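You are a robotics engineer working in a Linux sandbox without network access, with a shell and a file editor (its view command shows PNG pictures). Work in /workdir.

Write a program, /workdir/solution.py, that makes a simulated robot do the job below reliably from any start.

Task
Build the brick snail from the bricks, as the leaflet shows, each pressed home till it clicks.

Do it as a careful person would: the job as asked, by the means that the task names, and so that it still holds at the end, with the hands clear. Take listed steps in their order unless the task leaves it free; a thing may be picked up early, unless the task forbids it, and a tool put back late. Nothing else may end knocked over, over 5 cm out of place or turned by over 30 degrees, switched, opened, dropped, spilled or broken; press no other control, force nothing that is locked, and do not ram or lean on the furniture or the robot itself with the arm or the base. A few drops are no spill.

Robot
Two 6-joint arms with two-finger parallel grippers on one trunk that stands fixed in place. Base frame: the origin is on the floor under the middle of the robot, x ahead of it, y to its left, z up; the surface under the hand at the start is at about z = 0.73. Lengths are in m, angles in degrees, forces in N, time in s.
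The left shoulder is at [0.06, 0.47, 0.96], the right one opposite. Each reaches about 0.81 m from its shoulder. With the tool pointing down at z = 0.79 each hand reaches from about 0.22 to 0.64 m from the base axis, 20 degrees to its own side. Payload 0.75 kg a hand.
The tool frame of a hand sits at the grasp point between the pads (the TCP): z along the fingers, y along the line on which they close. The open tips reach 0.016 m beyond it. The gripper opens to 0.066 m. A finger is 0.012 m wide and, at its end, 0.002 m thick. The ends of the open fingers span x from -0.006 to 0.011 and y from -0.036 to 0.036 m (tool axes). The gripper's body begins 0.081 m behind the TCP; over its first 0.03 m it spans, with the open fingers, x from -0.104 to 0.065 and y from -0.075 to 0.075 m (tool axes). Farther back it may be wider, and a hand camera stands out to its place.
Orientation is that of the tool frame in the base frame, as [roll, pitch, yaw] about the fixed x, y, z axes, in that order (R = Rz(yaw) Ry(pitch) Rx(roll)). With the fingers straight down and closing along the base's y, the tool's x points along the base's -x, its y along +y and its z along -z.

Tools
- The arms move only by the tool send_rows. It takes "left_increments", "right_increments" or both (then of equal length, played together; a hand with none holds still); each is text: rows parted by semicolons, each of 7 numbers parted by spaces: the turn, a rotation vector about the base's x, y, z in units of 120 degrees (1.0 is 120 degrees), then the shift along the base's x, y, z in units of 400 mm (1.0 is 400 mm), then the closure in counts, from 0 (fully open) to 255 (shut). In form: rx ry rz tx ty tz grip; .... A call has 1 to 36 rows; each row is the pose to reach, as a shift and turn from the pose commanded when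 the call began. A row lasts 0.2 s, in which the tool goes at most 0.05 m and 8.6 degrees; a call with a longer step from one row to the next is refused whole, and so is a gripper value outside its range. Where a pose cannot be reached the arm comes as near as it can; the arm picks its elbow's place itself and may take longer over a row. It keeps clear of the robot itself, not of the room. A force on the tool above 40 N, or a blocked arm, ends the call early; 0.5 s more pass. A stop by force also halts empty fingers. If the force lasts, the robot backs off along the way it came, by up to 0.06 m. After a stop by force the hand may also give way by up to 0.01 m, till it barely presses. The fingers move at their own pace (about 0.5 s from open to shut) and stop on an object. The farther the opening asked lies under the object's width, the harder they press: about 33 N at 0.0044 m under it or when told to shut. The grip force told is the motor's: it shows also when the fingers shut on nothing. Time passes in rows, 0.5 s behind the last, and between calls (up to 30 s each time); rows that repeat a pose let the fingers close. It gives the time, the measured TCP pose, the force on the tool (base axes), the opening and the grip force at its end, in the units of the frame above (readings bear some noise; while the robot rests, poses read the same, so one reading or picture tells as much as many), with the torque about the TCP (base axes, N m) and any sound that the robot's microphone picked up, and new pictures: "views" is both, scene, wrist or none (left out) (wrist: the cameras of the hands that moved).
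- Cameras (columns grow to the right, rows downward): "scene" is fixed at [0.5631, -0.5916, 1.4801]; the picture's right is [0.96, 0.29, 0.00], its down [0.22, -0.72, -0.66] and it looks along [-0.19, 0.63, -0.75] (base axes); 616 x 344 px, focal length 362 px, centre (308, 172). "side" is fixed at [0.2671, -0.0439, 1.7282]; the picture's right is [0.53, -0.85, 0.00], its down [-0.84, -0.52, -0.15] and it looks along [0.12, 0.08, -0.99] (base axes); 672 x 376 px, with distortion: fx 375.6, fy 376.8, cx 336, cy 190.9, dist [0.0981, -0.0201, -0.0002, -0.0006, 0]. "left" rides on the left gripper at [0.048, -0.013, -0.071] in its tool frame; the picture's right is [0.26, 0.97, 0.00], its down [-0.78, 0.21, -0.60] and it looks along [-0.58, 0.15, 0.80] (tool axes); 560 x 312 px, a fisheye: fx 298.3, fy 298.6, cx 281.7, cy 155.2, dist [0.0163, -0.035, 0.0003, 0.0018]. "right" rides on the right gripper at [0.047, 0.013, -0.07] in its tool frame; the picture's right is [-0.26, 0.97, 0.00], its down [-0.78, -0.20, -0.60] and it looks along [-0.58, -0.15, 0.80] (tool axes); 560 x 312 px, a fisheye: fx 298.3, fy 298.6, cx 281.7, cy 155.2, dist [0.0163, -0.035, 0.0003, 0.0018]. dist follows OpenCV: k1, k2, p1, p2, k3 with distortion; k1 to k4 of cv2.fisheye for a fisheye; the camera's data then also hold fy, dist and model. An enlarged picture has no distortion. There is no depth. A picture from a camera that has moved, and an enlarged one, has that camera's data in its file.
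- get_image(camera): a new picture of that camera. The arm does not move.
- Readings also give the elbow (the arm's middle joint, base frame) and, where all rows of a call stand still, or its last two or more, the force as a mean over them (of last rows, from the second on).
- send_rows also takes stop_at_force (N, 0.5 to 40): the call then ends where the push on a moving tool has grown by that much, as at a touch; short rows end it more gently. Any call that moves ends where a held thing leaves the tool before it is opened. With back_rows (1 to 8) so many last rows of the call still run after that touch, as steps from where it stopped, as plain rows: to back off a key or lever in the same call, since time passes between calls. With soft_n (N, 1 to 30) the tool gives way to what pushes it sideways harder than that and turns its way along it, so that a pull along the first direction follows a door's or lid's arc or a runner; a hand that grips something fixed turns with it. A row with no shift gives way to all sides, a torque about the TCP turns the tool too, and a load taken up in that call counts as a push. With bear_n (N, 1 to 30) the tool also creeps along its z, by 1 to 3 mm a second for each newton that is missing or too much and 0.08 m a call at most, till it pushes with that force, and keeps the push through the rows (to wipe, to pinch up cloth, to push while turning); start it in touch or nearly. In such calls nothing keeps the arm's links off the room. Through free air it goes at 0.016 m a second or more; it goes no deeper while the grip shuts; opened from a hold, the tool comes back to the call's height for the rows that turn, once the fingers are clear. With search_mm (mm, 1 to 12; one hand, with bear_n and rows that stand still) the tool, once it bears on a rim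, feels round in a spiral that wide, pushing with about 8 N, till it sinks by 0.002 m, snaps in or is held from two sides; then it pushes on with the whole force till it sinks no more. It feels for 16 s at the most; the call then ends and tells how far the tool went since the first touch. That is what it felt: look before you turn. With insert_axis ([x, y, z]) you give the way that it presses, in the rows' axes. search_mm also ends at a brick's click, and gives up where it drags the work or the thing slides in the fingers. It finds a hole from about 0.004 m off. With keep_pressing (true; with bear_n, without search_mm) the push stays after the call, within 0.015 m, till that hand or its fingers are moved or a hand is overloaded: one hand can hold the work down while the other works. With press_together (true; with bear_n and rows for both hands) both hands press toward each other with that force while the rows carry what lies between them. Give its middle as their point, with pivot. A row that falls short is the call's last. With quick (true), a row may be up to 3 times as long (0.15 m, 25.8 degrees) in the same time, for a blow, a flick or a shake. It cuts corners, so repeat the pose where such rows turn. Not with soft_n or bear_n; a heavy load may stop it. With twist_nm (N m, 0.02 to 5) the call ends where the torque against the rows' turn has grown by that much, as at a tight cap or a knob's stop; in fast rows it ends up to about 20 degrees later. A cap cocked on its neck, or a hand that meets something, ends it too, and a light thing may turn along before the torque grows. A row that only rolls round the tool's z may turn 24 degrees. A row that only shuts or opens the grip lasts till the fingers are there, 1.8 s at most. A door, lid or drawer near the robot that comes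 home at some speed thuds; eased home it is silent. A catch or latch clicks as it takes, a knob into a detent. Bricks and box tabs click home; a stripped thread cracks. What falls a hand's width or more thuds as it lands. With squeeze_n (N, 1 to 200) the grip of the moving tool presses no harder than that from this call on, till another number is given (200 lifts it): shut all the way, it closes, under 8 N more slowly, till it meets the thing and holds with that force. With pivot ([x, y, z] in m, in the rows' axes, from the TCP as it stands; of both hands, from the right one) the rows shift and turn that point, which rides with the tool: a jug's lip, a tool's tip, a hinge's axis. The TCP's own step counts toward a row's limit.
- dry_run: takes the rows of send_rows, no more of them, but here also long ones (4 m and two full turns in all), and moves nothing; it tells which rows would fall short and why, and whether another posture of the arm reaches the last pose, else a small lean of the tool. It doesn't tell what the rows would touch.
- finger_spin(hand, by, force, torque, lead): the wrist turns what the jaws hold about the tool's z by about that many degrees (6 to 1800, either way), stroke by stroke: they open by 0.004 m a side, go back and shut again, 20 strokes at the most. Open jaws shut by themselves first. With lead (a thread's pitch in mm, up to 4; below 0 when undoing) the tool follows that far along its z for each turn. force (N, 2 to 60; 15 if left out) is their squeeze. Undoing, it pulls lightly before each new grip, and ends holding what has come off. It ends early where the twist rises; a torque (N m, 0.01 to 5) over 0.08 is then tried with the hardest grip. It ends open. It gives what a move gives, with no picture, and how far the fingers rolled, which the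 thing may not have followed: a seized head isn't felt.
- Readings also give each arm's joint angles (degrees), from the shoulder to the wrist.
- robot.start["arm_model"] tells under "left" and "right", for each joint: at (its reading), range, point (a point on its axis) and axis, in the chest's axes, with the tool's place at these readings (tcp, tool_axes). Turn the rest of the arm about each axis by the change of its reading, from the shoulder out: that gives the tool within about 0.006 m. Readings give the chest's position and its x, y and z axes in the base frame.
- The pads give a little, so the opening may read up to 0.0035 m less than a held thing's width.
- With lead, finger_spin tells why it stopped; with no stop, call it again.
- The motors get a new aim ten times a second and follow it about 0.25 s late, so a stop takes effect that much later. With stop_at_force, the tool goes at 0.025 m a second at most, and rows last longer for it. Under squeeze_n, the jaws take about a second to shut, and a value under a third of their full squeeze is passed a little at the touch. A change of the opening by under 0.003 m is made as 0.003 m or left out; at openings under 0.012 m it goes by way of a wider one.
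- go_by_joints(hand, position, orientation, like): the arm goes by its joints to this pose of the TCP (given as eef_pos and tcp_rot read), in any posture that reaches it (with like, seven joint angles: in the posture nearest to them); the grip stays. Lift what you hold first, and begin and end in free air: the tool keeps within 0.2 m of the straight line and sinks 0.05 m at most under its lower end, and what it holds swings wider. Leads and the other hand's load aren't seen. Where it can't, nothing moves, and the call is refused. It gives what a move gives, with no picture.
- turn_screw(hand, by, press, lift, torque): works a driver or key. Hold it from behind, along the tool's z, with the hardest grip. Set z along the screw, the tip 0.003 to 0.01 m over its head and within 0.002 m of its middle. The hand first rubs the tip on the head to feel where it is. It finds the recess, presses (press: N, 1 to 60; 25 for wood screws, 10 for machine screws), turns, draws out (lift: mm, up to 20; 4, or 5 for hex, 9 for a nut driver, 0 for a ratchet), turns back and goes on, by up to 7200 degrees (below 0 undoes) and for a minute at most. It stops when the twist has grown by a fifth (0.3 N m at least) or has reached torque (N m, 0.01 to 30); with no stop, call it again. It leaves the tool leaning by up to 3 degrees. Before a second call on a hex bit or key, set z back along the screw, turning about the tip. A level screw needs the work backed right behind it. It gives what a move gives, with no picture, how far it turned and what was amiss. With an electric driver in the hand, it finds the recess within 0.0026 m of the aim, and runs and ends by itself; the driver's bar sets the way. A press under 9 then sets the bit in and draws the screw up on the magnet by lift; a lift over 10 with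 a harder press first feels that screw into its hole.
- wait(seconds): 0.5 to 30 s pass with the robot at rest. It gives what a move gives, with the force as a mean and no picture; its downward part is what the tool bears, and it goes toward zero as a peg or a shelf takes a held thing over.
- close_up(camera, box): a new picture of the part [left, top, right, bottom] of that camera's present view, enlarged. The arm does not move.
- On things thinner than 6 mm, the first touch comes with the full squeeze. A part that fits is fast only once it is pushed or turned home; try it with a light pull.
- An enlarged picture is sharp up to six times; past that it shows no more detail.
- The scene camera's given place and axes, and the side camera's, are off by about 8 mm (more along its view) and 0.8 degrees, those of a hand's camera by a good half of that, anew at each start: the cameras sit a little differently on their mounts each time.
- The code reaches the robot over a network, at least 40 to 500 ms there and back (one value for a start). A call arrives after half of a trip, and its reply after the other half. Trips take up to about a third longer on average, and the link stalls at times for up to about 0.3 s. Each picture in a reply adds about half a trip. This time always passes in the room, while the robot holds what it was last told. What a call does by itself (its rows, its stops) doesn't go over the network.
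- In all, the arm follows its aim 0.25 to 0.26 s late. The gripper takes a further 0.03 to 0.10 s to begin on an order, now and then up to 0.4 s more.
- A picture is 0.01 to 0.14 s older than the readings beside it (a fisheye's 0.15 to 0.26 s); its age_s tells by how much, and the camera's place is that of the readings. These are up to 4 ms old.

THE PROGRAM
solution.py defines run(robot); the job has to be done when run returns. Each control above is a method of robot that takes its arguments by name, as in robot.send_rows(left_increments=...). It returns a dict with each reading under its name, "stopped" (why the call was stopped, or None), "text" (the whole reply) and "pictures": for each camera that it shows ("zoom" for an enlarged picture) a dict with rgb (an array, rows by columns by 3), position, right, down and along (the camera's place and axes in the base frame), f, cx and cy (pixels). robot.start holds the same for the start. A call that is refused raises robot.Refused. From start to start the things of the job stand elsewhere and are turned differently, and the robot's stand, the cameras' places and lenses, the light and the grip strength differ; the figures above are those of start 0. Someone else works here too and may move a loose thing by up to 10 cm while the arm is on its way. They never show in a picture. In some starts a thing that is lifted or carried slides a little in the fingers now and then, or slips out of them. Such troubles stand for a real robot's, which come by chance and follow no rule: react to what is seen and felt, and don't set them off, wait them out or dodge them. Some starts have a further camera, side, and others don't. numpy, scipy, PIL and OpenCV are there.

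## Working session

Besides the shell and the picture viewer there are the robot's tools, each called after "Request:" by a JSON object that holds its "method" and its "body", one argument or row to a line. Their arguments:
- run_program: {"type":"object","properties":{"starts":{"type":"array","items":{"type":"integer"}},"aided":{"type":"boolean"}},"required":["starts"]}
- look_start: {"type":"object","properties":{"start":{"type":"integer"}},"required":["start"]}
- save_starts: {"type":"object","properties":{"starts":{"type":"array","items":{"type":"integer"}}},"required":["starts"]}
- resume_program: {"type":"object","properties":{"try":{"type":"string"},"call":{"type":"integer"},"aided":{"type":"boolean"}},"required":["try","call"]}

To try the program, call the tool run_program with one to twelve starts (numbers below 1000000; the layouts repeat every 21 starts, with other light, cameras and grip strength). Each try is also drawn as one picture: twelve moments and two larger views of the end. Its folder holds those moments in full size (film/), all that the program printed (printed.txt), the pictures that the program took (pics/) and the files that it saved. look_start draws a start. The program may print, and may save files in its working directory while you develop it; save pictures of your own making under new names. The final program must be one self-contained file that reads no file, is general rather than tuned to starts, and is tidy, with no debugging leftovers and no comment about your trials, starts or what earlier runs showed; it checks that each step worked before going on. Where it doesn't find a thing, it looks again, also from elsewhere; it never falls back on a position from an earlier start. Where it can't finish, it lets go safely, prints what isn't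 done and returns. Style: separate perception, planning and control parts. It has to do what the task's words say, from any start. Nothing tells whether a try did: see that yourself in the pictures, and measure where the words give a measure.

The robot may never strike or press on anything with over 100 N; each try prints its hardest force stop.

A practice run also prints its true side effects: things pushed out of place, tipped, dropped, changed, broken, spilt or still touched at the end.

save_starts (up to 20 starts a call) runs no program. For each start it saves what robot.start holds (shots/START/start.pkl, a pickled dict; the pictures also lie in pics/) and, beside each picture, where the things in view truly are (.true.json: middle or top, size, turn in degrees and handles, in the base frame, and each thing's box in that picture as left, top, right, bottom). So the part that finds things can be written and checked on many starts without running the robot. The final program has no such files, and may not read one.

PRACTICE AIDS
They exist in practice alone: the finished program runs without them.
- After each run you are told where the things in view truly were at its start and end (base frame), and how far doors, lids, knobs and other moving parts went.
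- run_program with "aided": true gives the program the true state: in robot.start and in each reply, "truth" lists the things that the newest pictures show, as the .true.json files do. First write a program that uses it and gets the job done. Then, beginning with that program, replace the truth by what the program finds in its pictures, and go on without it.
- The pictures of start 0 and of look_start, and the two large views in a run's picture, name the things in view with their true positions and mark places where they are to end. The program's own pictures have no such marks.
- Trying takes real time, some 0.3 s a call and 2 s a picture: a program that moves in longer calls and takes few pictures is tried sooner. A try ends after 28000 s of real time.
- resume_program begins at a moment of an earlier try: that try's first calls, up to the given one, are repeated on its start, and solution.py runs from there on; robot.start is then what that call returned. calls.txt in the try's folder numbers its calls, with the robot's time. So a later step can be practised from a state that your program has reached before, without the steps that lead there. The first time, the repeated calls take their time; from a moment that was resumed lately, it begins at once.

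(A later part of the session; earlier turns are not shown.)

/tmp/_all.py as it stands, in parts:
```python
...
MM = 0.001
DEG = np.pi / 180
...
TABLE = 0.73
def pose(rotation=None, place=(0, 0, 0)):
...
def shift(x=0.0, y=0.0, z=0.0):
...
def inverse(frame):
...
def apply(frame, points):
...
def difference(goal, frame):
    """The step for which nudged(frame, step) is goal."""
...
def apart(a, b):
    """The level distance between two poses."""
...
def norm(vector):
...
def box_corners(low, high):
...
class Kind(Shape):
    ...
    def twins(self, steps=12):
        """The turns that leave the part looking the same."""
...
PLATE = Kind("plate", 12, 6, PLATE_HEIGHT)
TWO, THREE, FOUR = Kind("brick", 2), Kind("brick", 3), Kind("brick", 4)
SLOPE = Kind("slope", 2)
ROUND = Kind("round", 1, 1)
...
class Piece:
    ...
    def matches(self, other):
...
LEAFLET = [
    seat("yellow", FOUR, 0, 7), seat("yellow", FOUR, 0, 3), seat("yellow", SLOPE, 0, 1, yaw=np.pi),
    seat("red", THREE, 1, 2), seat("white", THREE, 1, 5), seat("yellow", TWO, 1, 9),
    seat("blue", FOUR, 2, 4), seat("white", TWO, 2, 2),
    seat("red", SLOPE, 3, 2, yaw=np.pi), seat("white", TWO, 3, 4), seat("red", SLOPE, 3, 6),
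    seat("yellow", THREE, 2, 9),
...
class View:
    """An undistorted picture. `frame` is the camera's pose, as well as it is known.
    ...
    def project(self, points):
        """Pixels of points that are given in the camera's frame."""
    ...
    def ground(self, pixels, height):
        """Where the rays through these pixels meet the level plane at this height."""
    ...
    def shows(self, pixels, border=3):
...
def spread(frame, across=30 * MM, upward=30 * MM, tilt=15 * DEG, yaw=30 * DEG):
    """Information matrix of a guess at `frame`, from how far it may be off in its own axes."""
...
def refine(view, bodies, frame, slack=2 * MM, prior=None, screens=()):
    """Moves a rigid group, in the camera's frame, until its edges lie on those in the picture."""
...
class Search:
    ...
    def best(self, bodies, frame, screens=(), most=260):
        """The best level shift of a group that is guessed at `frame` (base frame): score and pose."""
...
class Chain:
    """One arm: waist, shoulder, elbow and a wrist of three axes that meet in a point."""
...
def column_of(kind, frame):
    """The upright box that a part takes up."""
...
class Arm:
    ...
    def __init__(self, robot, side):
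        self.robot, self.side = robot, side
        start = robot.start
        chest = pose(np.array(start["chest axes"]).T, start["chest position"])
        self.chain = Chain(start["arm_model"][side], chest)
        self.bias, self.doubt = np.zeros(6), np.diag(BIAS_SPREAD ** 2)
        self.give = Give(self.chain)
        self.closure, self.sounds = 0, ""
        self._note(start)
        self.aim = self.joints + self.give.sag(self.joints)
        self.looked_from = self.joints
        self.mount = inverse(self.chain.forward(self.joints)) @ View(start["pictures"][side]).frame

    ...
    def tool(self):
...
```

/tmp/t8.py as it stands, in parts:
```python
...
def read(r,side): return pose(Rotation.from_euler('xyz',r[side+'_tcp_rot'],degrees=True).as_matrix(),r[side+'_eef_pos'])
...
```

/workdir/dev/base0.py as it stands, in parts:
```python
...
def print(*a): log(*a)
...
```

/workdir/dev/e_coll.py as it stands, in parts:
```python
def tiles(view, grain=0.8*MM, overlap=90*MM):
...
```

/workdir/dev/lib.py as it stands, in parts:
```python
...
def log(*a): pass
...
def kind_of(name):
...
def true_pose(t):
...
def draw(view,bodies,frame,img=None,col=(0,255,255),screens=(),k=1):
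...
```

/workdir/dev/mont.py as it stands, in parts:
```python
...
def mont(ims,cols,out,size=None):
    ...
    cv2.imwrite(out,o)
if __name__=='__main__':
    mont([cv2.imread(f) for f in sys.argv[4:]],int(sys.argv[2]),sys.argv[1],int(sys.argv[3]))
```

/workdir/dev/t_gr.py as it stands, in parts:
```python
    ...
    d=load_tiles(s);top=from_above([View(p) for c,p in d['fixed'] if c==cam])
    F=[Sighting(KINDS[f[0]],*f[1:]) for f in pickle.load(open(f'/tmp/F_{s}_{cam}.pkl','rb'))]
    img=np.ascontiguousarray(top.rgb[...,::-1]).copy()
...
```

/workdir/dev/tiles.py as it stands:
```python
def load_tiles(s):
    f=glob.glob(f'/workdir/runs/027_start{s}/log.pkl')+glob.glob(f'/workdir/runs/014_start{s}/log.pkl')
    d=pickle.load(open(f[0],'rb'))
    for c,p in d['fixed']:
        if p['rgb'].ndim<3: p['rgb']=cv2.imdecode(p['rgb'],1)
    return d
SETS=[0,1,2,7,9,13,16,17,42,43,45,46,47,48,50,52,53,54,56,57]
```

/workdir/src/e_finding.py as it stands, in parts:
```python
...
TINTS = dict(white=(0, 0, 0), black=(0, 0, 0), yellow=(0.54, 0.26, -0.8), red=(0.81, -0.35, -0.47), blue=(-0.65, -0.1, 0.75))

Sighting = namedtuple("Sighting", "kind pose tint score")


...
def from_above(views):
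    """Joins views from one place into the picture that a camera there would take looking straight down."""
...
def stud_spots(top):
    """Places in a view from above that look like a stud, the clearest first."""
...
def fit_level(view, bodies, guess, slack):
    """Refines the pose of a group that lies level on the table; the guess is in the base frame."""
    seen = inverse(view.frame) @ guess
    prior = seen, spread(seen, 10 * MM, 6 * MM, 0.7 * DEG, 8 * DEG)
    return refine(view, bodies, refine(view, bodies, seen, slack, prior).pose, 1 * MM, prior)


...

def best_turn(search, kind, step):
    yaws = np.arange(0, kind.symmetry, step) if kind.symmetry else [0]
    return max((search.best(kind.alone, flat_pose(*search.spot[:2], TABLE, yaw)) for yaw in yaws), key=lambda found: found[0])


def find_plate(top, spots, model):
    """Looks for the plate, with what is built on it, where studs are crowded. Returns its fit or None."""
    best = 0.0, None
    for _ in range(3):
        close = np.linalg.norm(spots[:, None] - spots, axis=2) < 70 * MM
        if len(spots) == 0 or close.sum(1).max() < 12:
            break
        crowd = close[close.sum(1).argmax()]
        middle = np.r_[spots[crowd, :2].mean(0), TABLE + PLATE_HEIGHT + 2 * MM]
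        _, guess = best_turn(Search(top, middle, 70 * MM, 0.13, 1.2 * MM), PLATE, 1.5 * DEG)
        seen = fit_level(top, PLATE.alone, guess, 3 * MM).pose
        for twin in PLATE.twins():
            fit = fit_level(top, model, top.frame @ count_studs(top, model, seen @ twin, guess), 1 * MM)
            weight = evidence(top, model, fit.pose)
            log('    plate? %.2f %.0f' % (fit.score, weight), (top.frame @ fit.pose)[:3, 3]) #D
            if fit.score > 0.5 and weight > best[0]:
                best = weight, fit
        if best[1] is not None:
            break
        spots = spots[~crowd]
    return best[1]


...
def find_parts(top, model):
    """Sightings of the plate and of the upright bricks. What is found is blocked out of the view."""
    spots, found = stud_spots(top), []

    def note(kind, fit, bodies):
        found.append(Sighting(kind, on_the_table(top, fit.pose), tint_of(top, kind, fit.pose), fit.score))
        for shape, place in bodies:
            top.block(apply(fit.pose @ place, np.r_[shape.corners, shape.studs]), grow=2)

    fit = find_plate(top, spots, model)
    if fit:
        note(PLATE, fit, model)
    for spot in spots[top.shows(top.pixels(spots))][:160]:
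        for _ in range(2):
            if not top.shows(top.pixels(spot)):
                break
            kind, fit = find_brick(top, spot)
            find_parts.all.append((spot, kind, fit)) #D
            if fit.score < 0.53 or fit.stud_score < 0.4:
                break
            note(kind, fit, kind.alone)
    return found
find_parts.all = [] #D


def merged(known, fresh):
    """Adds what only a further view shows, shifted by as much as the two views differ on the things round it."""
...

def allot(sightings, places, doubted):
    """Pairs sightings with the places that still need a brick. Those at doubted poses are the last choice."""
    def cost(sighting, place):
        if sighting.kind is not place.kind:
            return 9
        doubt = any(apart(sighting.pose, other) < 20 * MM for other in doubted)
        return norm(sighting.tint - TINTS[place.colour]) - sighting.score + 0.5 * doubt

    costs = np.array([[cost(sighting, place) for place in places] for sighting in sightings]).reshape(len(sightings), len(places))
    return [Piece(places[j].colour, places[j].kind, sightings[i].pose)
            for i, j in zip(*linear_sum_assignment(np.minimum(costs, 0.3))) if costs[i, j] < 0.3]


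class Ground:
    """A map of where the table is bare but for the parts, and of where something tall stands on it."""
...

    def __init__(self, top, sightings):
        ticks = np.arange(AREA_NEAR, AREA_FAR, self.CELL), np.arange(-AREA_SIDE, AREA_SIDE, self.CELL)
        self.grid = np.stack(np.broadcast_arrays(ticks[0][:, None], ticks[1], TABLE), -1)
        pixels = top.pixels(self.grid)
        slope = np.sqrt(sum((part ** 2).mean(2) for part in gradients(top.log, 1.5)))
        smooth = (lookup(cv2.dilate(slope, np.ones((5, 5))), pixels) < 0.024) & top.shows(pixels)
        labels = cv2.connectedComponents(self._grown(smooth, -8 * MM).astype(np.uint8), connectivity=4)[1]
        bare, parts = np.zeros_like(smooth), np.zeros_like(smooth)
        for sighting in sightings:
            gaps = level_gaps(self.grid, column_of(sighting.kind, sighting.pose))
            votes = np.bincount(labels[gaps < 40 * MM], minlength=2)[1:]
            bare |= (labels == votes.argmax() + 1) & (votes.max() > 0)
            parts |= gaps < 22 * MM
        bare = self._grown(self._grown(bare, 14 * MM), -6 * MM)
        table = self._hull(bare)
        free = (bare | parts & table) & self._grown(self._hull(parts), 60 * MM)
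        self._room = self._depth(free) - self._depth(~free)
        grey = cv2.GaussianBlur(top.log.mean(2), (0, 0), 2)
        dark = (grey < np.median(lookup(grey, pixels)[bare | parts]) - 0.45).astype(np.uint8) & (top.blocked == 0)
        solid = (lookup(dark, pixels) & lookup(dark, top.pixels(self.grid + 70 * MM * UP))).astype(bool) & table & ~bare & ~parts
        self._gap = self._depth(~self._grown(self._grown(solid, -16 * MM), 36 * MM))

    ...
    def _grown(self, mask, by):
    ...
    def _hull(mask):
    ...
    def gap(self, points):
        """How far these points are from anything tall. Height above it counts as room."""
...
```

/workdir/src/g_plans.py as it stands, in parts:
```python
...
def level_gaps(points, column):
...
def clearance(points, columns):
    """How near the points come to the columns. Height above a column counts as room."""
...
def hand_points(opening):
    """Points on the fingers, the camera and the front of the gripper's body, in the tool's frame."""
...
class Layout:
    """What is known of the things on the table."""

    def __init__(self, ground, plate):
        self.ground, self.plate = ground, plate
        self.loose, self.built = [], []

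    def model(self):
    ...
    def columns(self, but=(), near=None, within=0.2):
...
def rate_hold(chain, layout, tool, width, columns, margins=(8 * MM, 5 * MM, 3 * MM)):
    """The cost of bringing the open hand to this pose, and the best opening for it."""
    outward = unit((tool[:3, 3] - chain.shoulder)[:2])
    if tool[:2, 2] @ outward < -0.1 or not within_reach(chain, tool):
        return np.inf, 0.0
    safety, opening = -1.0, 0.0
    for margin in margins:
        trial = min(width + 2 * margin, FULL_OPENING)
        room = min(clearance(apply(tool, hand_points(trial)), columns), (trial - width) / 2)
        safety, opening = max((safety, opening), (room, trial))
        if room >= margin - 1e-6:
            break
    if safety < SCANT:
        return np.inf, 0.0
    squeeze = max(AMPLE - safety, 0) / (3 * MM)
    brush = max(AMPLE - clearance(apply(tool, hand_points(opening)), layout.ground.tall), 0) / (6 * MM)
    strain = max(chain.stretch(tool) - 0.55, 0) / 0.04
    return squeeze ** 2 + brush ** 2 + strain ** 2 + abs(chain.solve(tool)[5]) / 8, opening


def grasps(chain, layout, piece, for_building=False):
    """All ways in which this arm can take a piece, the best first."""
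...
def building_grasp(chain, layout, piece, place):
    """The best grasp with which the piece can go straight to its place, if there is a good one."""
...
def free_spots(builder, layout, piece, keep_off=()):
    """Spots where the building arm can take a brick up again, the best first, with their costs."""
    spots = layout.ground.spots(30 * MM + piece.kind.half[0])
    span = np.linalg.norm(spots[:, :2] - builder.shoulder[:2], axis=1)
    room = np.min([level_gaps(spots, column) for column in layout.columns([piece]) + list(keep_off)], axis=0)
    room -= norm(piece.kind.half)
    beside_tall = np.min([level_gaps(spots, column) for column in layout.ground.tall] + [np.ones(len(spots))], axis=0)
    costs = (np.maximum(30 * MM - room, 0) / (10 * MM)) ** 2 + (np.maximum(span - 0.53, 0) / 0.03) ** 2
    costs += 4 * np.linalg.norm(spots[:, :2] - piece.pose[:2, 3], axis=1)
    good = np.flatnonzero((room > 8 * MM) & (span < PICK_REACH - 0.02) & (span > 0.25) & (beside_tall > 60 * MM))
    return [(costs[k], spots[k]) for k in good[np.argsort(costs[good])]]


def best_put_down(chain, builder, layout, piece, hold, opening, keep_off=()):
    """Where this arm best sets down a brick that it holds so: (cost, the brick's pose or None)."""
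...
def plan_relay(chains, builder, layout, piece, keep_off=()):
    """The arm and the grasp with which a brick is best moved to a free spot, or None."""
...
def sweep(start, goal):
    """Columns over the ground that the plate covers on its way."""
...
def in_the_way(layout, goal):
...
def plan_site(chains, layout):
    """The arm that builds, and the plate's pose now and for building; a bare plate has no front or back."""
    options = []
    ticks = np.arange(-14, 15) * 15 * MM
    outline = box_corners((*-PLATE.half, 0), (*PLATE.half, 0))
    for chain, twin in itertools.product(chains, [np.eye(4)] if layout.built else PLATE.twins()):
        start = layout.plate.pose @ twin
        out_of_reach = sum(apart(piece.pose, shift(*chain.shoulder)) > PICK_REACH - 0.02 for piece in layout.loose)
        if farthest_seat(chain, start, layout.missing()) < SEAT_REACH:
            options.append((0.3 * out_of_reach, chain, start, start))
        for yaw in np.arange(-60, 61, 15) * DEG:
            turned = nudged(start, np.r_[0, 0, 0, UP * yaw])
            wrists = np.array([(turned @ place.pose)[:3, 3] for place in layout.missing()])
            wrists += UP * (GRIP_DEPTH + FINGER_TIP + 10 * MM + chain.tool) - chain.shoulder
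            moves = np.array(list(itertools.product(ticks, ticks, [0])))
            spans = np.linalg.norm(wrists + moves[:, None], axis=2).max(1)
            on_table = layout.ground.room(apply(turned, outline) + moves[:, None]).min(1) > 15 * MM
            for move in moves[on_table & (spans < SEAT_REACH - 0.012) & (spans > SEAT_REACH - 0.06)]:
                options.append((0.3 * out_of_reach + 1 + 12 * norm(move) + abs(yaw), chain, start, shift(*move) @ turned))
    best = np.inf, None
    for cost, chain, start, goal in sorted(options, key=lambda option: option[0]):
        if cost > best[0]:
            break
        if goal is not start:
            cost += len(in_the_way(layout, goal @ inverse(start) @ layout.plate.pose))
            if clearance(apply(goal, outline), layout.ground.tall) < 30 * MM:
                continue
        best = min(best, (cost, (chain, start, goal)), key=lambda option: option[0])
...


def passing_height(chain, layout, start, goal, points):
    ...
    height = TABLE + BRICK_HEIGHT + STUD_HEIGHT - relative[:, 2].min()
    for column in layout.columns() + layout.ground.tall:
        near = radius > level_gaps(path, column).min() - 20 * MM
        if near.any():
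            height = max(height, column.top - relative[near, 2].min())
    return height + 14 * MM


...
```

View /tmp/a.png

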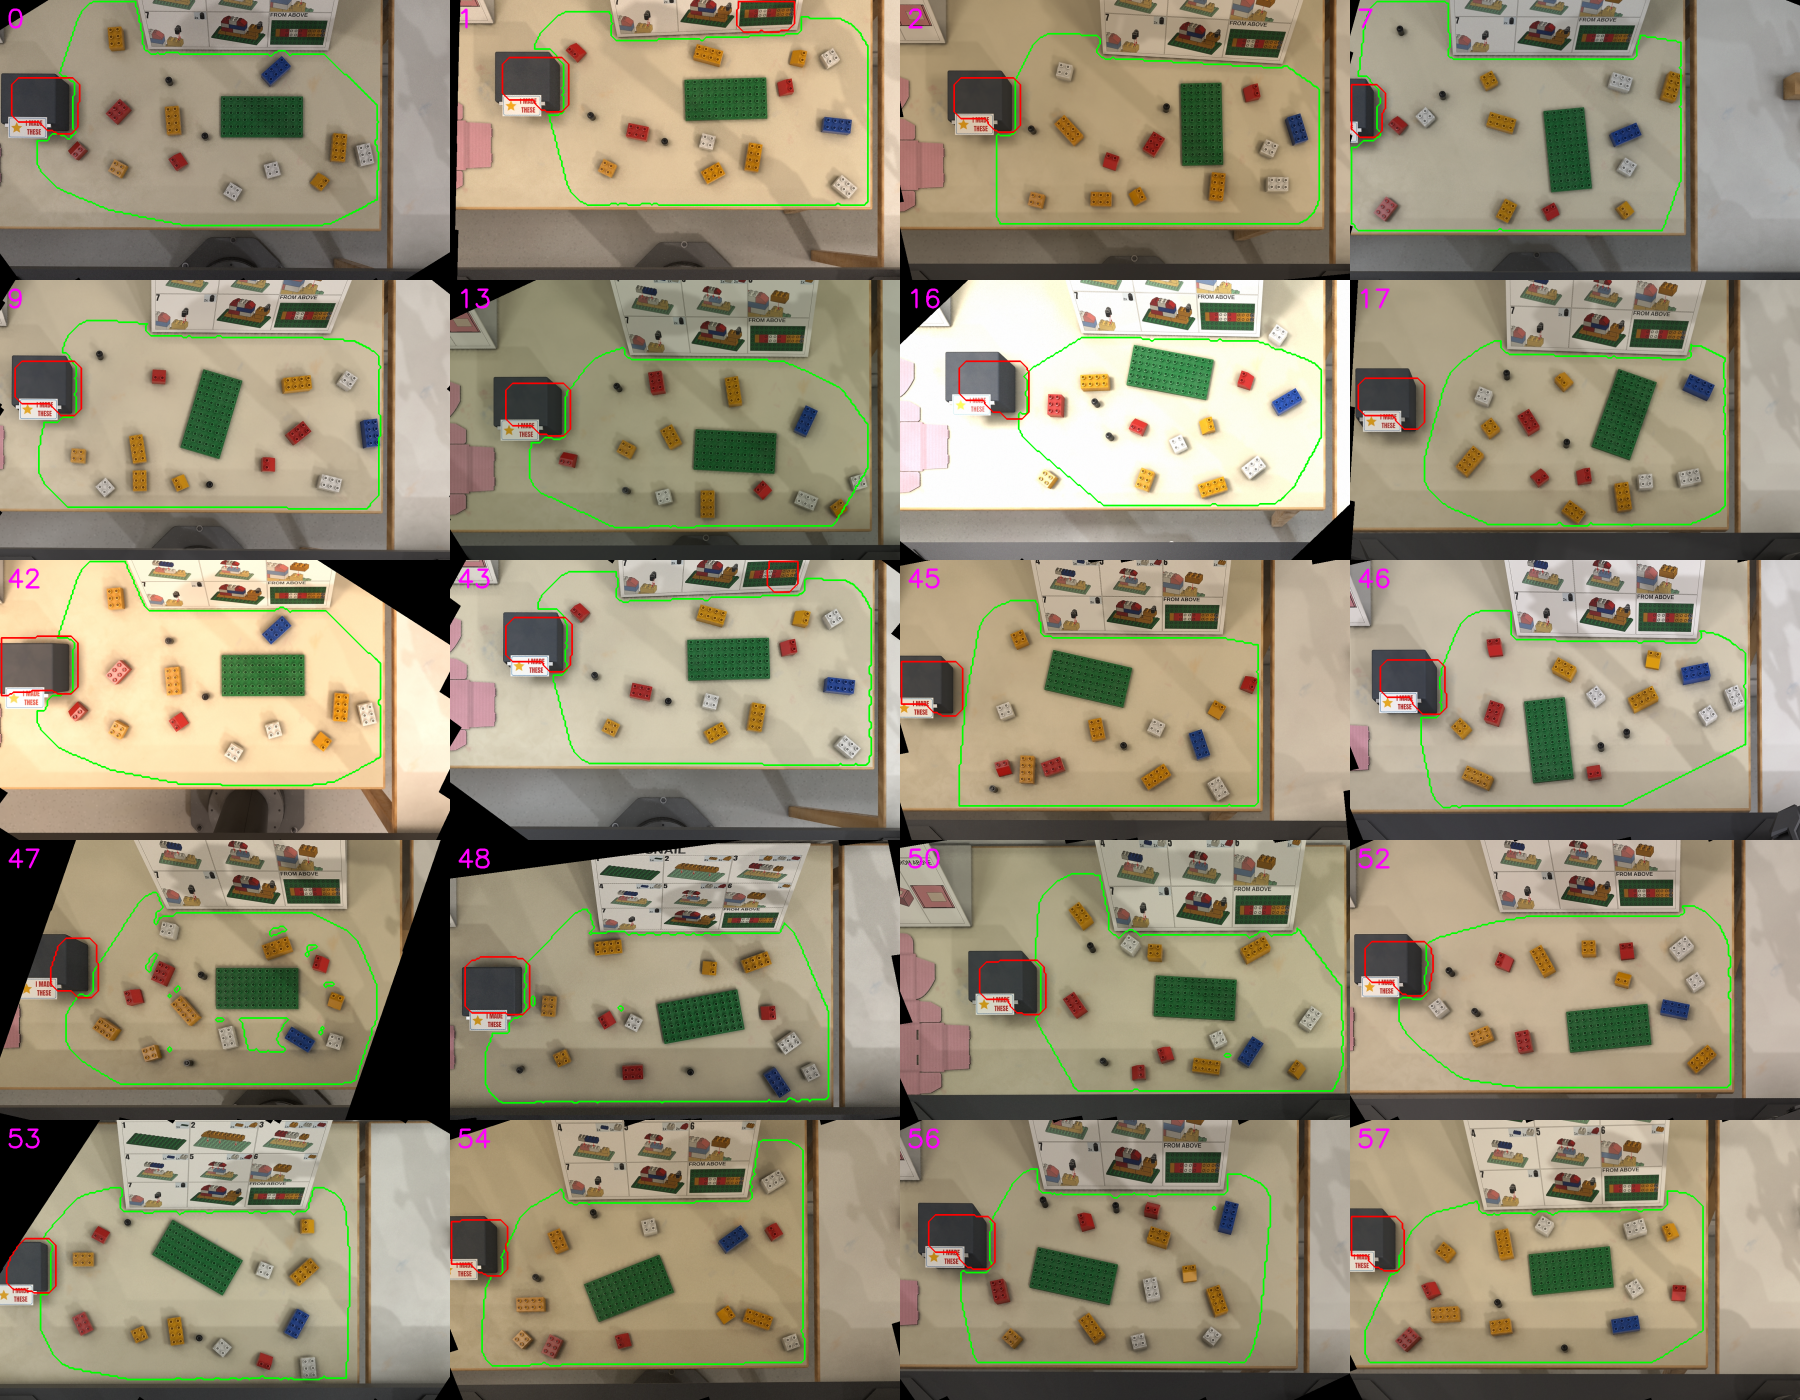

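View /tmp/b.png

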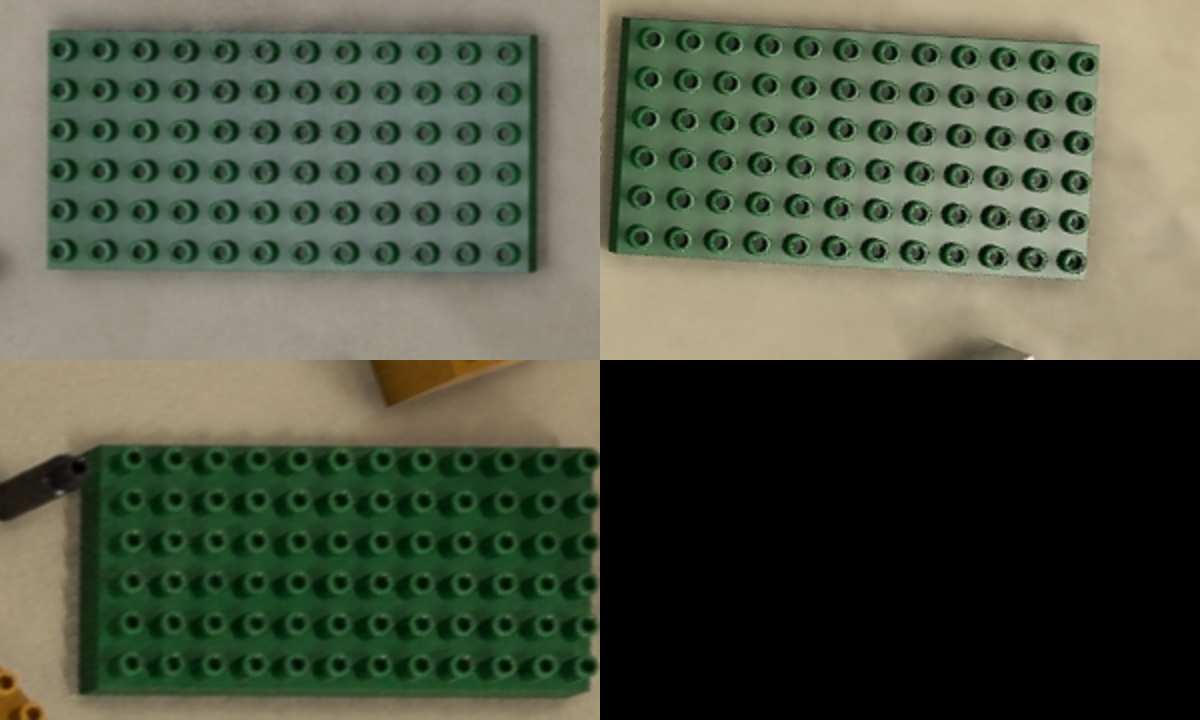

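```bash
cd /workdir && python3 - <<'E'
p='src/e_finding.py';s=open(p).read()
s=s.replace("    best = 0.0, None\n    for _ in range(3):","    best = -np.inf, None\n    for _ in range(3):").replace("fit.score > 0.5 and weight > best[0]","fit.score > 0.36 and weight > best[0]")
s=s.replace("self._grown(solid, -16 * MM), 36 * MM)","self._grown(solid, -16 * MM), 46 * MM)")
open(p,'w').write(s)
E
cat > /tmp/t.py <<'E'
exec(open('/workdir/dev/lib.py').read());exec(open('/workdir/dev/tiles.py').read())
ims=[]
def fit_level(view, bodies, guess, slack):
    seen = inverse(view.frame) @ guess
    prior = seen, spread(seen, 10 * MM, 10 * MM, 2 * DEG, 8 * DEG)
    return refine(view, bodies, refine(view, bodies, seen, slack, prior).pose, 1 * MM, prior)
for s in map(int,sys.argv[1].split(',')):
    d=load_tiles(s);T=[t for t in d['truth'] if kind_of(t['name'])];K=[]
    for w in d['wrist']:
        t0=time.time()
        v=View(dict(rgb=cv2.imdecode(w['rgb'],1),f=w['f'],cx=w['centre'][0]+.5,cy=w['centre'][1]+.5,position=w['frame'][:3,3],right=w['frame'][:3,0],down=w['frame'][:3,1],along=w['frame'][:3,2]));v.blocked=cv2.imdecode(w['blocked'],0)
        top=from_above([v]);img=np.ascontiguousarray(top.rgb[...,::-1]).copy();F=find_parts(top,PLATE.alone);top.blocked[:]=0
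        for f in F: draw(top,f.kind.alone,inverse(top.frame)@f.pose,img)
        ims.append(img);K=merged(K,F)
        print(s,len(F),len(K),[round(min(apart(f.pose,true_pose(t)) for t in T if kind_of(t['name']) is f.kind)/MM) for f in F],'%.0fs'%(time.time()-t0))
    print(len(allot(K,LEAFLET,[])))
mont(ims,4,'/tmp/a.png',480)
E
python3 /tmp/t.py 42,48,53
```

```text
42 3 3 [465, 27, 39] 9s
42 3 5 [15, 25, 15] 30s
42 2 7 [202, 25] 3s
42 8 13 [22, 7, 13, 44, 11, 34, 19, 18] 24s
10
48 1 1 [321] 7s
48 7 7 [24, 13, 14, 16, 15, 14, 31] 30s
48 0 7 [] 3s
48 7 12 [11, 12, 11, 11, 10, 10, 9] 29s
10
53 2 2 [7, 138] 9s
53 3 5 [13, 9, 8] 17s
53 0 5 [] 2s
53 2 7 [16, 12] 34s
6
```

View /tmp/a.png

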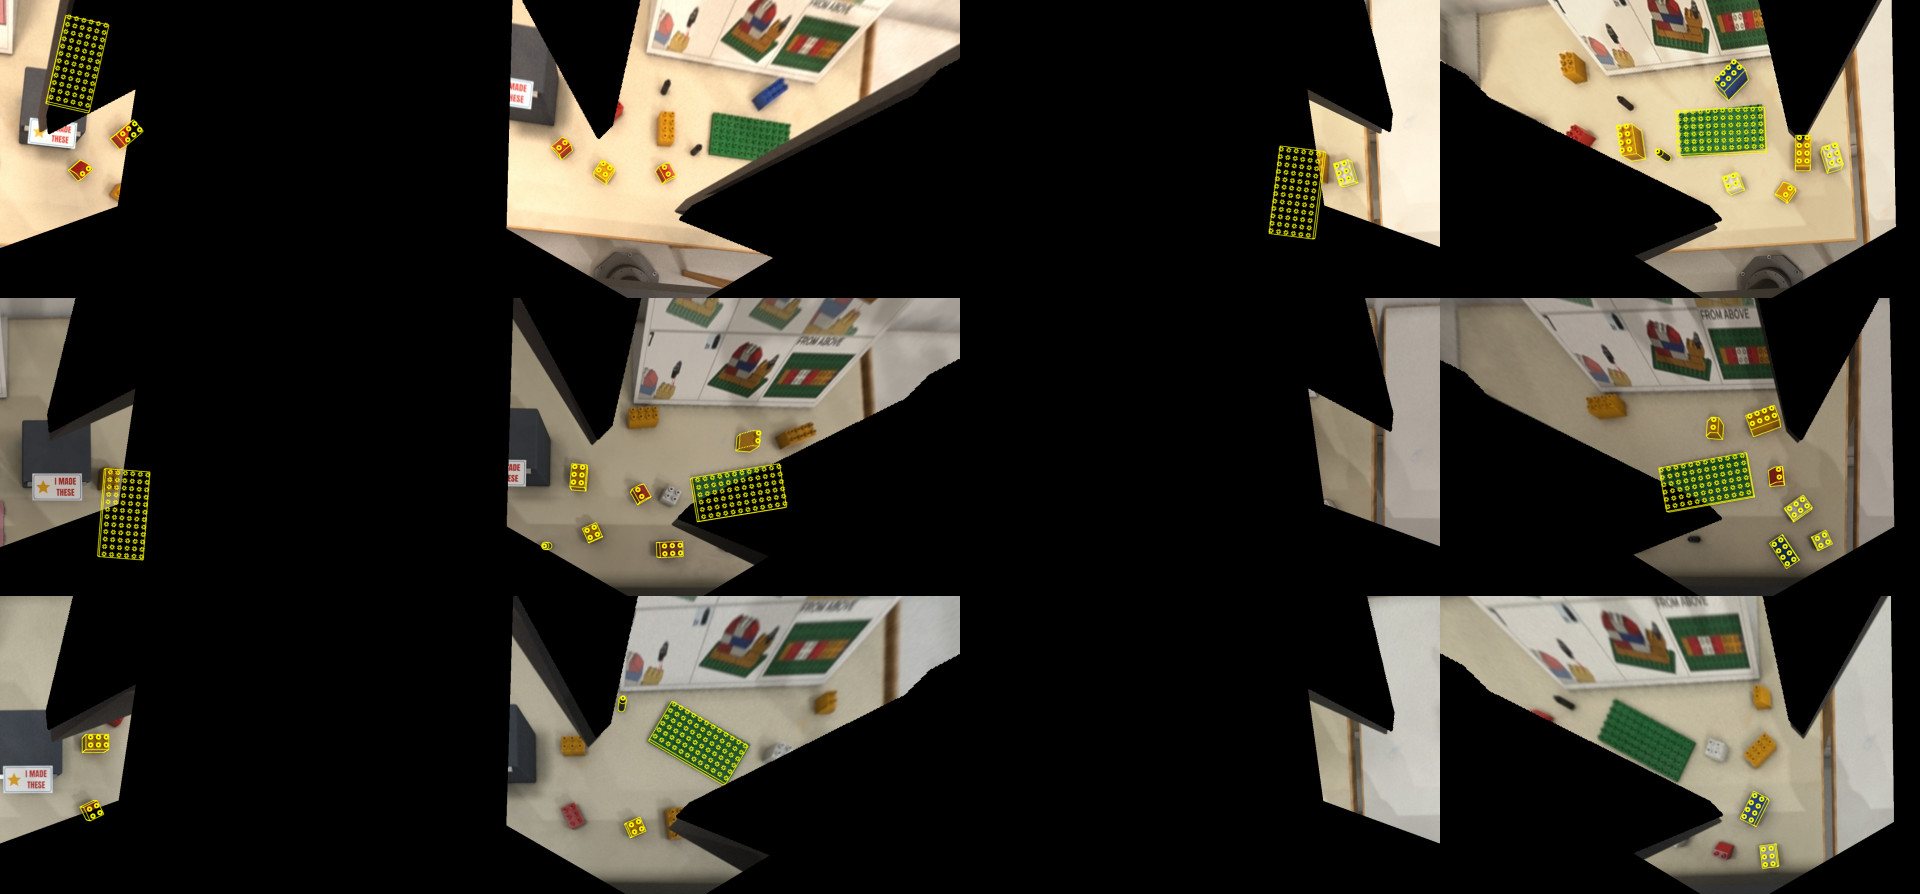

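```bash
cd /workdir && python3 - <<'E'
p='src/e_finding.py';s=open(p).read()
s=s.replace("spread(seen, 10 * MM, 6 * MM, 0.7 * DEG, 8 * DEG)","spread(seen, 10 * MM, 8 * MM, 1 * DEG, 8 * DEG)")
s=s.replace('''def best_turn(''','''def mostly_seen(view, kind, frame):
    return view.shows(view.project(apply(frame, kind.point))).mean() > 0.7


def best_turn(''')
s=s.replace("if fit.score > 0.36 and weight > best[0]:","if fit.score > 0.36 and mostly_seen(top, PLATE, fit.pose) and weight > best[0]:")
s=s.replace("if fit.score < 0.53 or fit.stud_score < 0.4:","if fit.score < 0.53 or fit.stud_score < 0.4 or not mostly_seen(top, kind, fit.pose):")
s=s.replace('''    """Sightings of the plate and of the upright bricks. What is found is blocked out of the view."""
    spots, found = stud_spots(top), []
''','''    """Sightings of the plate and of the upright bricks. What is found is left out of the further search."""
    spots, found, unseen = stud_spots(top), [], top.blocked.copy()
''')
s=s.replace('''            note(kind, fit, kind.alone)
    return found
''','''            note(kind, fit, kind.alone)
    top.blocked = unseen
    return found
''')
s=s.replace("Sighting = namedtuple(\"Sighting\", \"kind pose tint score\")","Sighting = namedtuple(\"Sighting\", \"kind pose tint score\")\nCensus = namedtuple(\"Census\", \"plate loose ground\")")
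s=s.replace('''        doubt = any(apart(sighting.pose, other) < 20 * MM for other in doubted)
        return norm(sighting.tint - TINTS[place.colour]) - sighting.score + 0.5 * doubt
''','''        return norm(sighting.tint - TINTS[place.colour]) - sighting.score + 0.4 * among(sighting.pose, doubted)
''')
s=s.replace('''def allot(''','''def among(frame, others):
    return any(apart(frame, other) < 20 * MM for other in others)


def allot(''')
s=s.replace("    def __init__(self, top, sightings):","    def __init__(self, top, sightings, earlier=None):")
s=s.replace('''        free = (bare | parts & table) & self._grown(self._hull(parts), 60 * MM)
''','''        self.extent = self._grown(self._hull(parts), 60 * MM) | (earlier.extent if earlier else False)
        free = (bare | parts & table) & self.extent
''')
s+='''

def survey(tops, model, places, doubted, ground):
    """Takes in views from above, one after the other, until the plate and a brick for each place are found."""
    sightings, views = [], []
    for top in tops:
        fresh = find_parts(top, model)
        views.append((len(fresh), top))
        sightings = merged(sightings, fresh)
        plate = max((seen for seen in sightings if seen.kind is PLATE), key=lambda seen: seen.score, default=None)
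        loose = allot(sightings, places, doubted)
        log('  SURVEY', len(fresh), len(sightings), len(loose), 'of', len(places), bool(plate), ['%.2f' % seen.score for seen in fresh]); draw_top(top, fresh) #D
        if plate and len(loose) == len(places) and not any(among(piece.pose, doubted) for piece in loose):
            break
    return plate and Census(plate.pose, loose, Ground(max(views, key=lambda view: view[0])[1], sightings, ground))
'''
open(p,'w').write(s)

p='src/g_plans.py';s=open(p).read()
s=s.replace('''    def __init__(self, ground, plate):
        self.ground, self.plate = ground, plate
        self.loose, self.built = [], []
''','''    def __init__(self):
        self.ground = self.plate = None
        self.loose, self.built = [], []
        self.doubted = []

    def take_in(self, census):
        """Notes where things are now. The ends of a bare plate keep their names."""
        plate = census.plate
        if self.plate and not self.built:
            plate = max((plate @ twin for twin in PLATE.twins()), key=lambda twin: twin[:3, 0] @ self.plate.pose[:3, 0])
        self.plate, self.loose, self.ground = Piece("green", PLATE, plate), census.loose, census.ground
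''')
s=s.replace('''        room = min(clearance(apply(tool, hand_points(trial)), columns), (trial - width) / 2)
        safety, opening = max((safety, opening), (room, trial))
''','''        points = apply(tool, hand_points(trial))
        room = min(clearance(points, columns), (trial - width) / 2, 3 * (points[:, 2].min() - TABLE - 3 * MM))
        safety, opening = max((safety, opening), (room, trial))
''')
s=s.replace("clearance(apply(tool, hand_points(opening)), layout.ground.tall)","layout.ground.gap(apply(tool, hand_points(opening))).min()")
s=s.replace('''    beside_tall = np.min([level_gaps(spots, column) for column in layout.ground.tall] + [np.ones(len(spots))], axis=0)
''','').replace("(beside_tall > 60 * MM)","(layout.ground.gap(spots) > 60 * MM)")
s=s.replace("clearance(apply(goal, outline), layout.ground.tall) < 30 * MM","layout.ground.gap(apply(goal, outline)).min() < 30 * MM")
s=s.replace('''    for column in layout.columns() + layout.ground.tall:
        near = radius > level_gaps(path, column).min() - 20 * MM
        if near.any():
            height = max(height, column.top - relative[near, 2].min())
''','''    obstacles = [(level_gaps(path, column), column.top) for column in layout.columns()]
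    for gaps, top in obstacles + [(layout.ground.gap(path * (1, 1, 0)), Ground.TALL)]:
        near = radius > gaps.min() - 20 * MM
        if near.any():
            height = max(height, top - relative[near, 2].min())
''')
s=s.replace("on_table = layout.ground.room(apply(turned, outline) + moves[:, None]).min(1) > 15 * MM","on_table = layout.ground.room(apply(turned, outline) + moves[:, None]).min(1) > 12 * MM")
s=s.replace("    outline = box_corners((*-PLATE.half, 0), (*PLATE.half, 0))\n","    outline = PLATE.point[~PLATE.on_stud][::8]\n")
open(p,'w').write(s)
E
cat > dev/simplan.py <<'E'
exec(open("/workdir/dev/lib.py").read());exec(open('/workdir/dev/tiles.py').read())
KINDS=[TWO,THREE,FOUR,SLOPE,ROUND,PLATE];d=pickle.load(open('/workdir/shots/0/start.pkl','rb'))
C=[Chain(d['arm_model'][s],shift(0,0,.96)) for s in('left','right')]
def get_layout(s):
    d=load_tiles(s);top=from_above([View(p) for c,p in d['fixed'] if c=='side'])
    F,F2=([Sighting(KINDS[f[0]],*f[1:]) for f in pickle.load(open(f'/tmp/F_{s}_{cam}.pkl','rb'))] for cam in('side','scene'))
    if len(F)<15: F=merged(F,F2)
    L=Layout();L.take_in(Census([f.pose for f in F if f.kind is PLATE][0],allot(F,LEAFLET,[]),Ground(top,F)));return L
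if __name__=='__main__':
  for s in map(int,sys.argv[1:]) if len(sys.argv)>1 else SETS:
    t0=time.time();L=get_layout(s);site=plan_site(C,L);out=[]
    if not site: print(s,'NO SITE');continue
    b,L.plate.pose,goal=site;out.append('%s %s'%('LR'[C.index(b)],np.round(difference(goal,L.plate.pose)[[0,1,5]]/[MM,MM,DEG])))
    def relay(p,keep=()):
        plan=plan_relay(C,b,L,p,keep)
        if not plan: out.append('FAIL-'+str(p));return False
        c,g=plan;cost,tg=best_put_down(c,b,L,p,g.tool,g.opening,keep);p.pose=tg;out.append('%s%.1f/%.1f@%d'%('LR'[C.index(c)],g.cost,cost,np.arccos(-g.tool[2,2])/DEG));return True
    if goal is not L.plate.pose:
        for p in in_the_way(L,goal): relay(p,sweep(L.plate.pose,goal))
        out.append('plate%d'%len(grasps(b,L,L.plate)));L.plate.pose=goal
    for place in LEAFLET:
        for k in range(3):
            o=[(building_grasp(b,L,p,place),p) for p in L.loose if p.matches(place)]
            g,p=min(o,key=lambda o:o[0].cost if o[0] else 1e9)
            if g or not relay(p): break
        out.append(('(%.1f)'%g.cost if g.cost>1.5 else '.') if g else 'NONE');L.loose.remove(p);L.built.append(place)
    print(s,s%21,' '.join(out),'%.0fs'%(time.time()-t0),flush=True)
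E
(python3 dev/simplan.py 0 1 2 7 9 13 16 17 42 43 > /tmp/o1.txt 2>&1 &  python3 dev/simplan.py 45 46 47 48 50 52 53 54 56 57 > /tmp/o2.txt 2>&1; wait); cat /tmp/o1.txt /tmp/o2.txt
```

```text
0 0 R [-75. -45.  15.] R0.1/0.7@0 plate128 . L1.2/5.7@25 . . L1.2/4.1@25 . . L1.1/2.1@25 . FAIL-blue 2x4 brick NONE . L0.0/1.2@0 . . L0.2/2.1@0 . FAIL-yellow 2x3 brick NONE L1.4/1.7@30 . L0.4/1.1@14 . 6s
1 1 R [ -30. -150.    0.] R0.2/0.9@0 R2.7/1.3@10 plate86 . FAIL-yellow 2x4 brick NONE FAIL-yellow 2x2 slope NONE L0.2/3.6@10 . . L0.2/1.5@10 . . R0.7/1.6@19 . . R0.1/0.7@4 . FAIL-red 2x2 slope NONE . L0.4/0.9@14 . L0.2/1.6@10 . 9s
2 2 R [-30. -30.   0.] R0.1/1.0@0 plate318 . L1.6/2.1@29 . . R0.1/0.8@4 . . L0.1/1.5@0 . . . . L4.0/1.8@40 . L0.1/1.1@4 . L0.1/0.9@0 . L0.3/1.7@10 . R0.7/0.9@19 . 13s
7 7 L [-75.  60.   0.] L0.2/1.1@0 plate150 . R0.5/7.6@14 . R0.2/1.8@0 . . FAIL-white 2x3 brick NONE L0.8/0.8@19 . R0.2/7.0@0 . . . R0.0/2.5@0 . (2.0) . . FAIL-black round NONE 11s
9 9 L [-90.  75.   0.] L0.0/1.2@0 plate130 . R1.2/4.8@14 . . R0.0/2.7@0 . R0.1/2.9@0 . . R0.1/5.3@4 . . R0.1/1.6@0 . R0.1/2.6@0 . L0.4/0.8@14 . (3.1) . L1.0/0.9@10 . 11s
13 13 R [0. 0. 0.] . R0.2/0.7@10 . . FAIL-red 2x3 brick NONE . L0.2/1.3@10 . . . . . L0.0/1.6@0 . L0.2/1.0@10 . L0.2/1.5@10 . L0.0/0.9@0 . 8s
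16 16 R [-105. -105.  -15.] R0.2/1.1@0 plate54 . L6.2/7.7@26 . . L0.2/3.8@4 . . L0.0/2.3@0 . . . . R2.1/1.1@35 . L2.1/0.9@35 . . L0.4/1.2@14 . L0.1/0.9@4 . 9s
17 17 R [-30. -30.   0.] plate294 . L0.2/5.9@10 . FAIL-yellow 2x2 slope NONE L0.4/1.6@14 . . L0.2/1.9@10 . . . . L0.0/1.8@0 . L0.2/1.0@0 . . L0.0/0.8@4 . L0.4/1.7@14 . 7s
42 0 R [-60. -60.  15.] R0.1/0.7@0 plate122 R3.0/0.8@10 . L1.2/6.2@25 . . L1.2/4.5@25 . . L1.1/2.1@25 . FAIL-blue 2x4 brick NONE . L0.1/2.1@0 . . L0.0/1.2@0 . FAIL-yellow 2x3 brick NONE L1.4/1.7@30 . L0.4/1.0@14 . 7s
43 1 R [ -30. -135.    0.] R0.2/0.9@0 R2.7/1.1@10 plate98 . FAIL-yellow 2x4 brick NONE FAIL-yellow 2x2 slope NONE L0.2/2.5@10 . . L0.2/1.4@10 . . R0.7/1.2@19 . . R0.1/0.8@4 . FAIL-red 2x2 slope NONE . L0.4/0.9@14 . L0.2/1.6@10 . 9s
45 3 L [-75.  45.   0.] L0.1/1.0@0 plate126 . L0.2/0.8@10 . R0.1/1.6@0 . . R0.0/1.4@0 . L0.8/0.8@19 . R0.1/1.3@0 . . . R0.0/1.1@0 . R0.1/2.0@0 . . . . 8s
46 4 L [0. 0. 0.] . FAIL-yellow 2x4 brick NONE R2.2/2.9@35 . . FAIL-white 2x3 brick NONE . FAIL-blue 2x4 brick NONE R1.5/2.3@30 . R0.1/2.5@0 . R0.0/3.7@0 . L0.7/0.9@19 . FAIL-yellow 2x3 brick NONE R0.0/1.1@0 . R0.0/1.3@0 . 9s
47 5 R [   0. -105.    0.] R0.1/2.0@0 R0.1/2.3@0 plate290 FAIL-yellow 2x4 brick NONE FAIL-yellow 2x4 brick NONE . L0.0/5.8@0 . . L0.0/1.5@0 . . . . L1.1/1.7@25 . L0.1/1.5@0 . L0.0/1.6@0 . L0.4/1.2@14 . L0.0/0.7@0 . 7s
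48 6 R [-15. -15.   0.] plate354 . L1.2/2.2@25 . R0.5/0.8@14 . L0.1/0.8@0 . . L0.1/1.5@0 . . . . L0.1/1.1@4 . L0.0/1.3@0 . L0.2/1.8@4 . . L0.0/1.8@0 . 10s
50 8 R [0. 0. 0.] . . . L0.1/1.4@4 . . R1.6/1.2@30 . . . . FAIL-white 2x2 brick NONE . FAIL-yellow 2x3 brick NONE L0.7/1.4@19 . L0.0/0.6@0 . 8s
52 10 R [0. 0. 0.] . FAIL-yellow 2x4 brick NONE . L0.1/3.2@0 . . FAIL-yellow 2x2 brick NONE . . R0.4/0.7@14 . L0.1/2.9@0 . L0.2/2.9@0 . L0.1/3.6@0 . L0.2/1.9@4 . L0.0/1.5@0 . 7s
53 11 L [-45.  30.   0.] plate158 . R1.1/2.4@25 . R0.5/2.3@14 . . R0.1/3.1@0 . . R1.1/2.2@25 . . . R0.1/1.2@0 . R0.2/0.8@0 . . . . 6s
54 12 L [0. 0. 0.] . R0.1/1.3@0 . R0.2/1.0@0 . . R1.5/2.3@30 . . R2.7/1.5@10 . R0.1/1.5@0 . . L5.5/2.4@26 . R0.2/1.9@0 . . . L0.2/0.7@10 . 12s
56 14 L [0. 0. 0.] . R0.2/1.7@10 . R0.1/1.7@0 . . R0.3/1.1@10 . . R0.1/2.2@4 . . L1.6/1.6@30 . R0.0/1.3@0 . FAIL-red 2x2 slope NONE R0.7/1.5@19 . L0.7/1.1@19 . FAIL-black round NONE 12s
57 15 L [-60.  45. -45.] plate146 . . R1.2/2.4@25 . . R0.4/2.2@14 . . L1.5/2.0@30 . L1.0/0.9@25 . . R0.4/1.6@14 . R0.5/2.6@14 . . . . 5s
```

```bash
cd /workdir && cat > /tmp/t.py <<'E'
__name__='x';exec(open('/workdir/dev/simplan.py').read())
print(C[0].limits.T/DEG,C[0].upper,C[0].fore,C[0].tool)
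ims=[]
def draw_layout(L,title='',k=450,extra=()):
    im=np.full((int(.7*k),int(1.1*k),3),255,np.uint8)
    P=lambda p:np.rint(np.stack([(.58-p[...,1])*k,(.82-p[...,0])*k],-1)).astype(np.int32)
    g=L.ground.grid[::2,::2].reshape(-1,3)
    for p in P(g[L.ground.room(g)>0]): cv2.circle(im,tuple(p),3,(225,240,245),-1)
    for p in P(g[L.ground.gap(g)<=0]): cv2.circle(im,tuple(p),2,(90,90,90),-1)
    for y in(.47,-.47):
        for r in(.57,.70): cv2.circle(im,tuple(P(np.array([.06,y]))),int(r*k),(180,180,180),1)
    def box(c,col,th=-1):
        q=P(apply(c.pose,box_corners((*-c.half,0),(*c.half,0))))
        cv2.drawContours(im,[cv2.convexHull(q)],-1,col,th)
    for p in [L.plate]+L.loose: box(column_of(p.kind,p.pose),BGR[p.colour])
    for b in L.built: box(column_of(b.kind,L.plate.pose@b.pose),BGR[b.colour])
    for c in extra: box(c,(255,0,255),1)
    cv2.putText(im,title,(5,15),0,.5,(0,0,0));return im
import inspect
for s in (0,1,7,13,17,46,47,50,52,56):
    L=get_layout(s);b,L.plate.pose,goal=plan_site(C,L);ims.append(draw_layout(L,'%d %s'%(s,'LR'[C.index(b)]),extra=[column_of(PLATE,goal)]))
    for p in L.loose:
        G=[grasps(c,L,p) for c in C]
        if not any(G): print(s,'no grasp',p,p.pose[:2,3])
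mont(ims,4,'/tmp/a.png')
E
python3 /tmp/t.py
```

```text
[[-175. -104.    2. -175. -105. -175.]
 [ 175.   70.  178.  175.  126.  175.]] 0.30584979973836823 0.29998429958916184 0.19972826540076918
0 no grasp yellow 2x3 brick [0.704 0.253]
0 no grasp blue 2x4 brick [ 0.627 -0.119]
1 no grasp yellow 2x4 brick [ 0.665 -0.078]
1 no grasp yellow 2x2 slope [ 0.659 -0.288]
1 no grasp red 2x2 slope [0.674 0.23 ]
7 no grasp white 2x3 brick [ 0.601 -0.103]
7 no grasp black round [0.723 0.409]
13 no grasp red 2x3 brick [0.553 0.04 ]
17 no grasp yellow 2x2 slope [0.557 0.026]
50 no grasp yellow 2x3 brick [0.614 0.1  ]
50 no grasp white 2x2 brick [ 0.545 -0.016]
52 no grasp yellow 2x2 brick [ 0.539 -0.034]
56 no grasp red 2x2 slope [ 0.584 -0.065]
56 no grasp black round [0.587 0.02 ]
```

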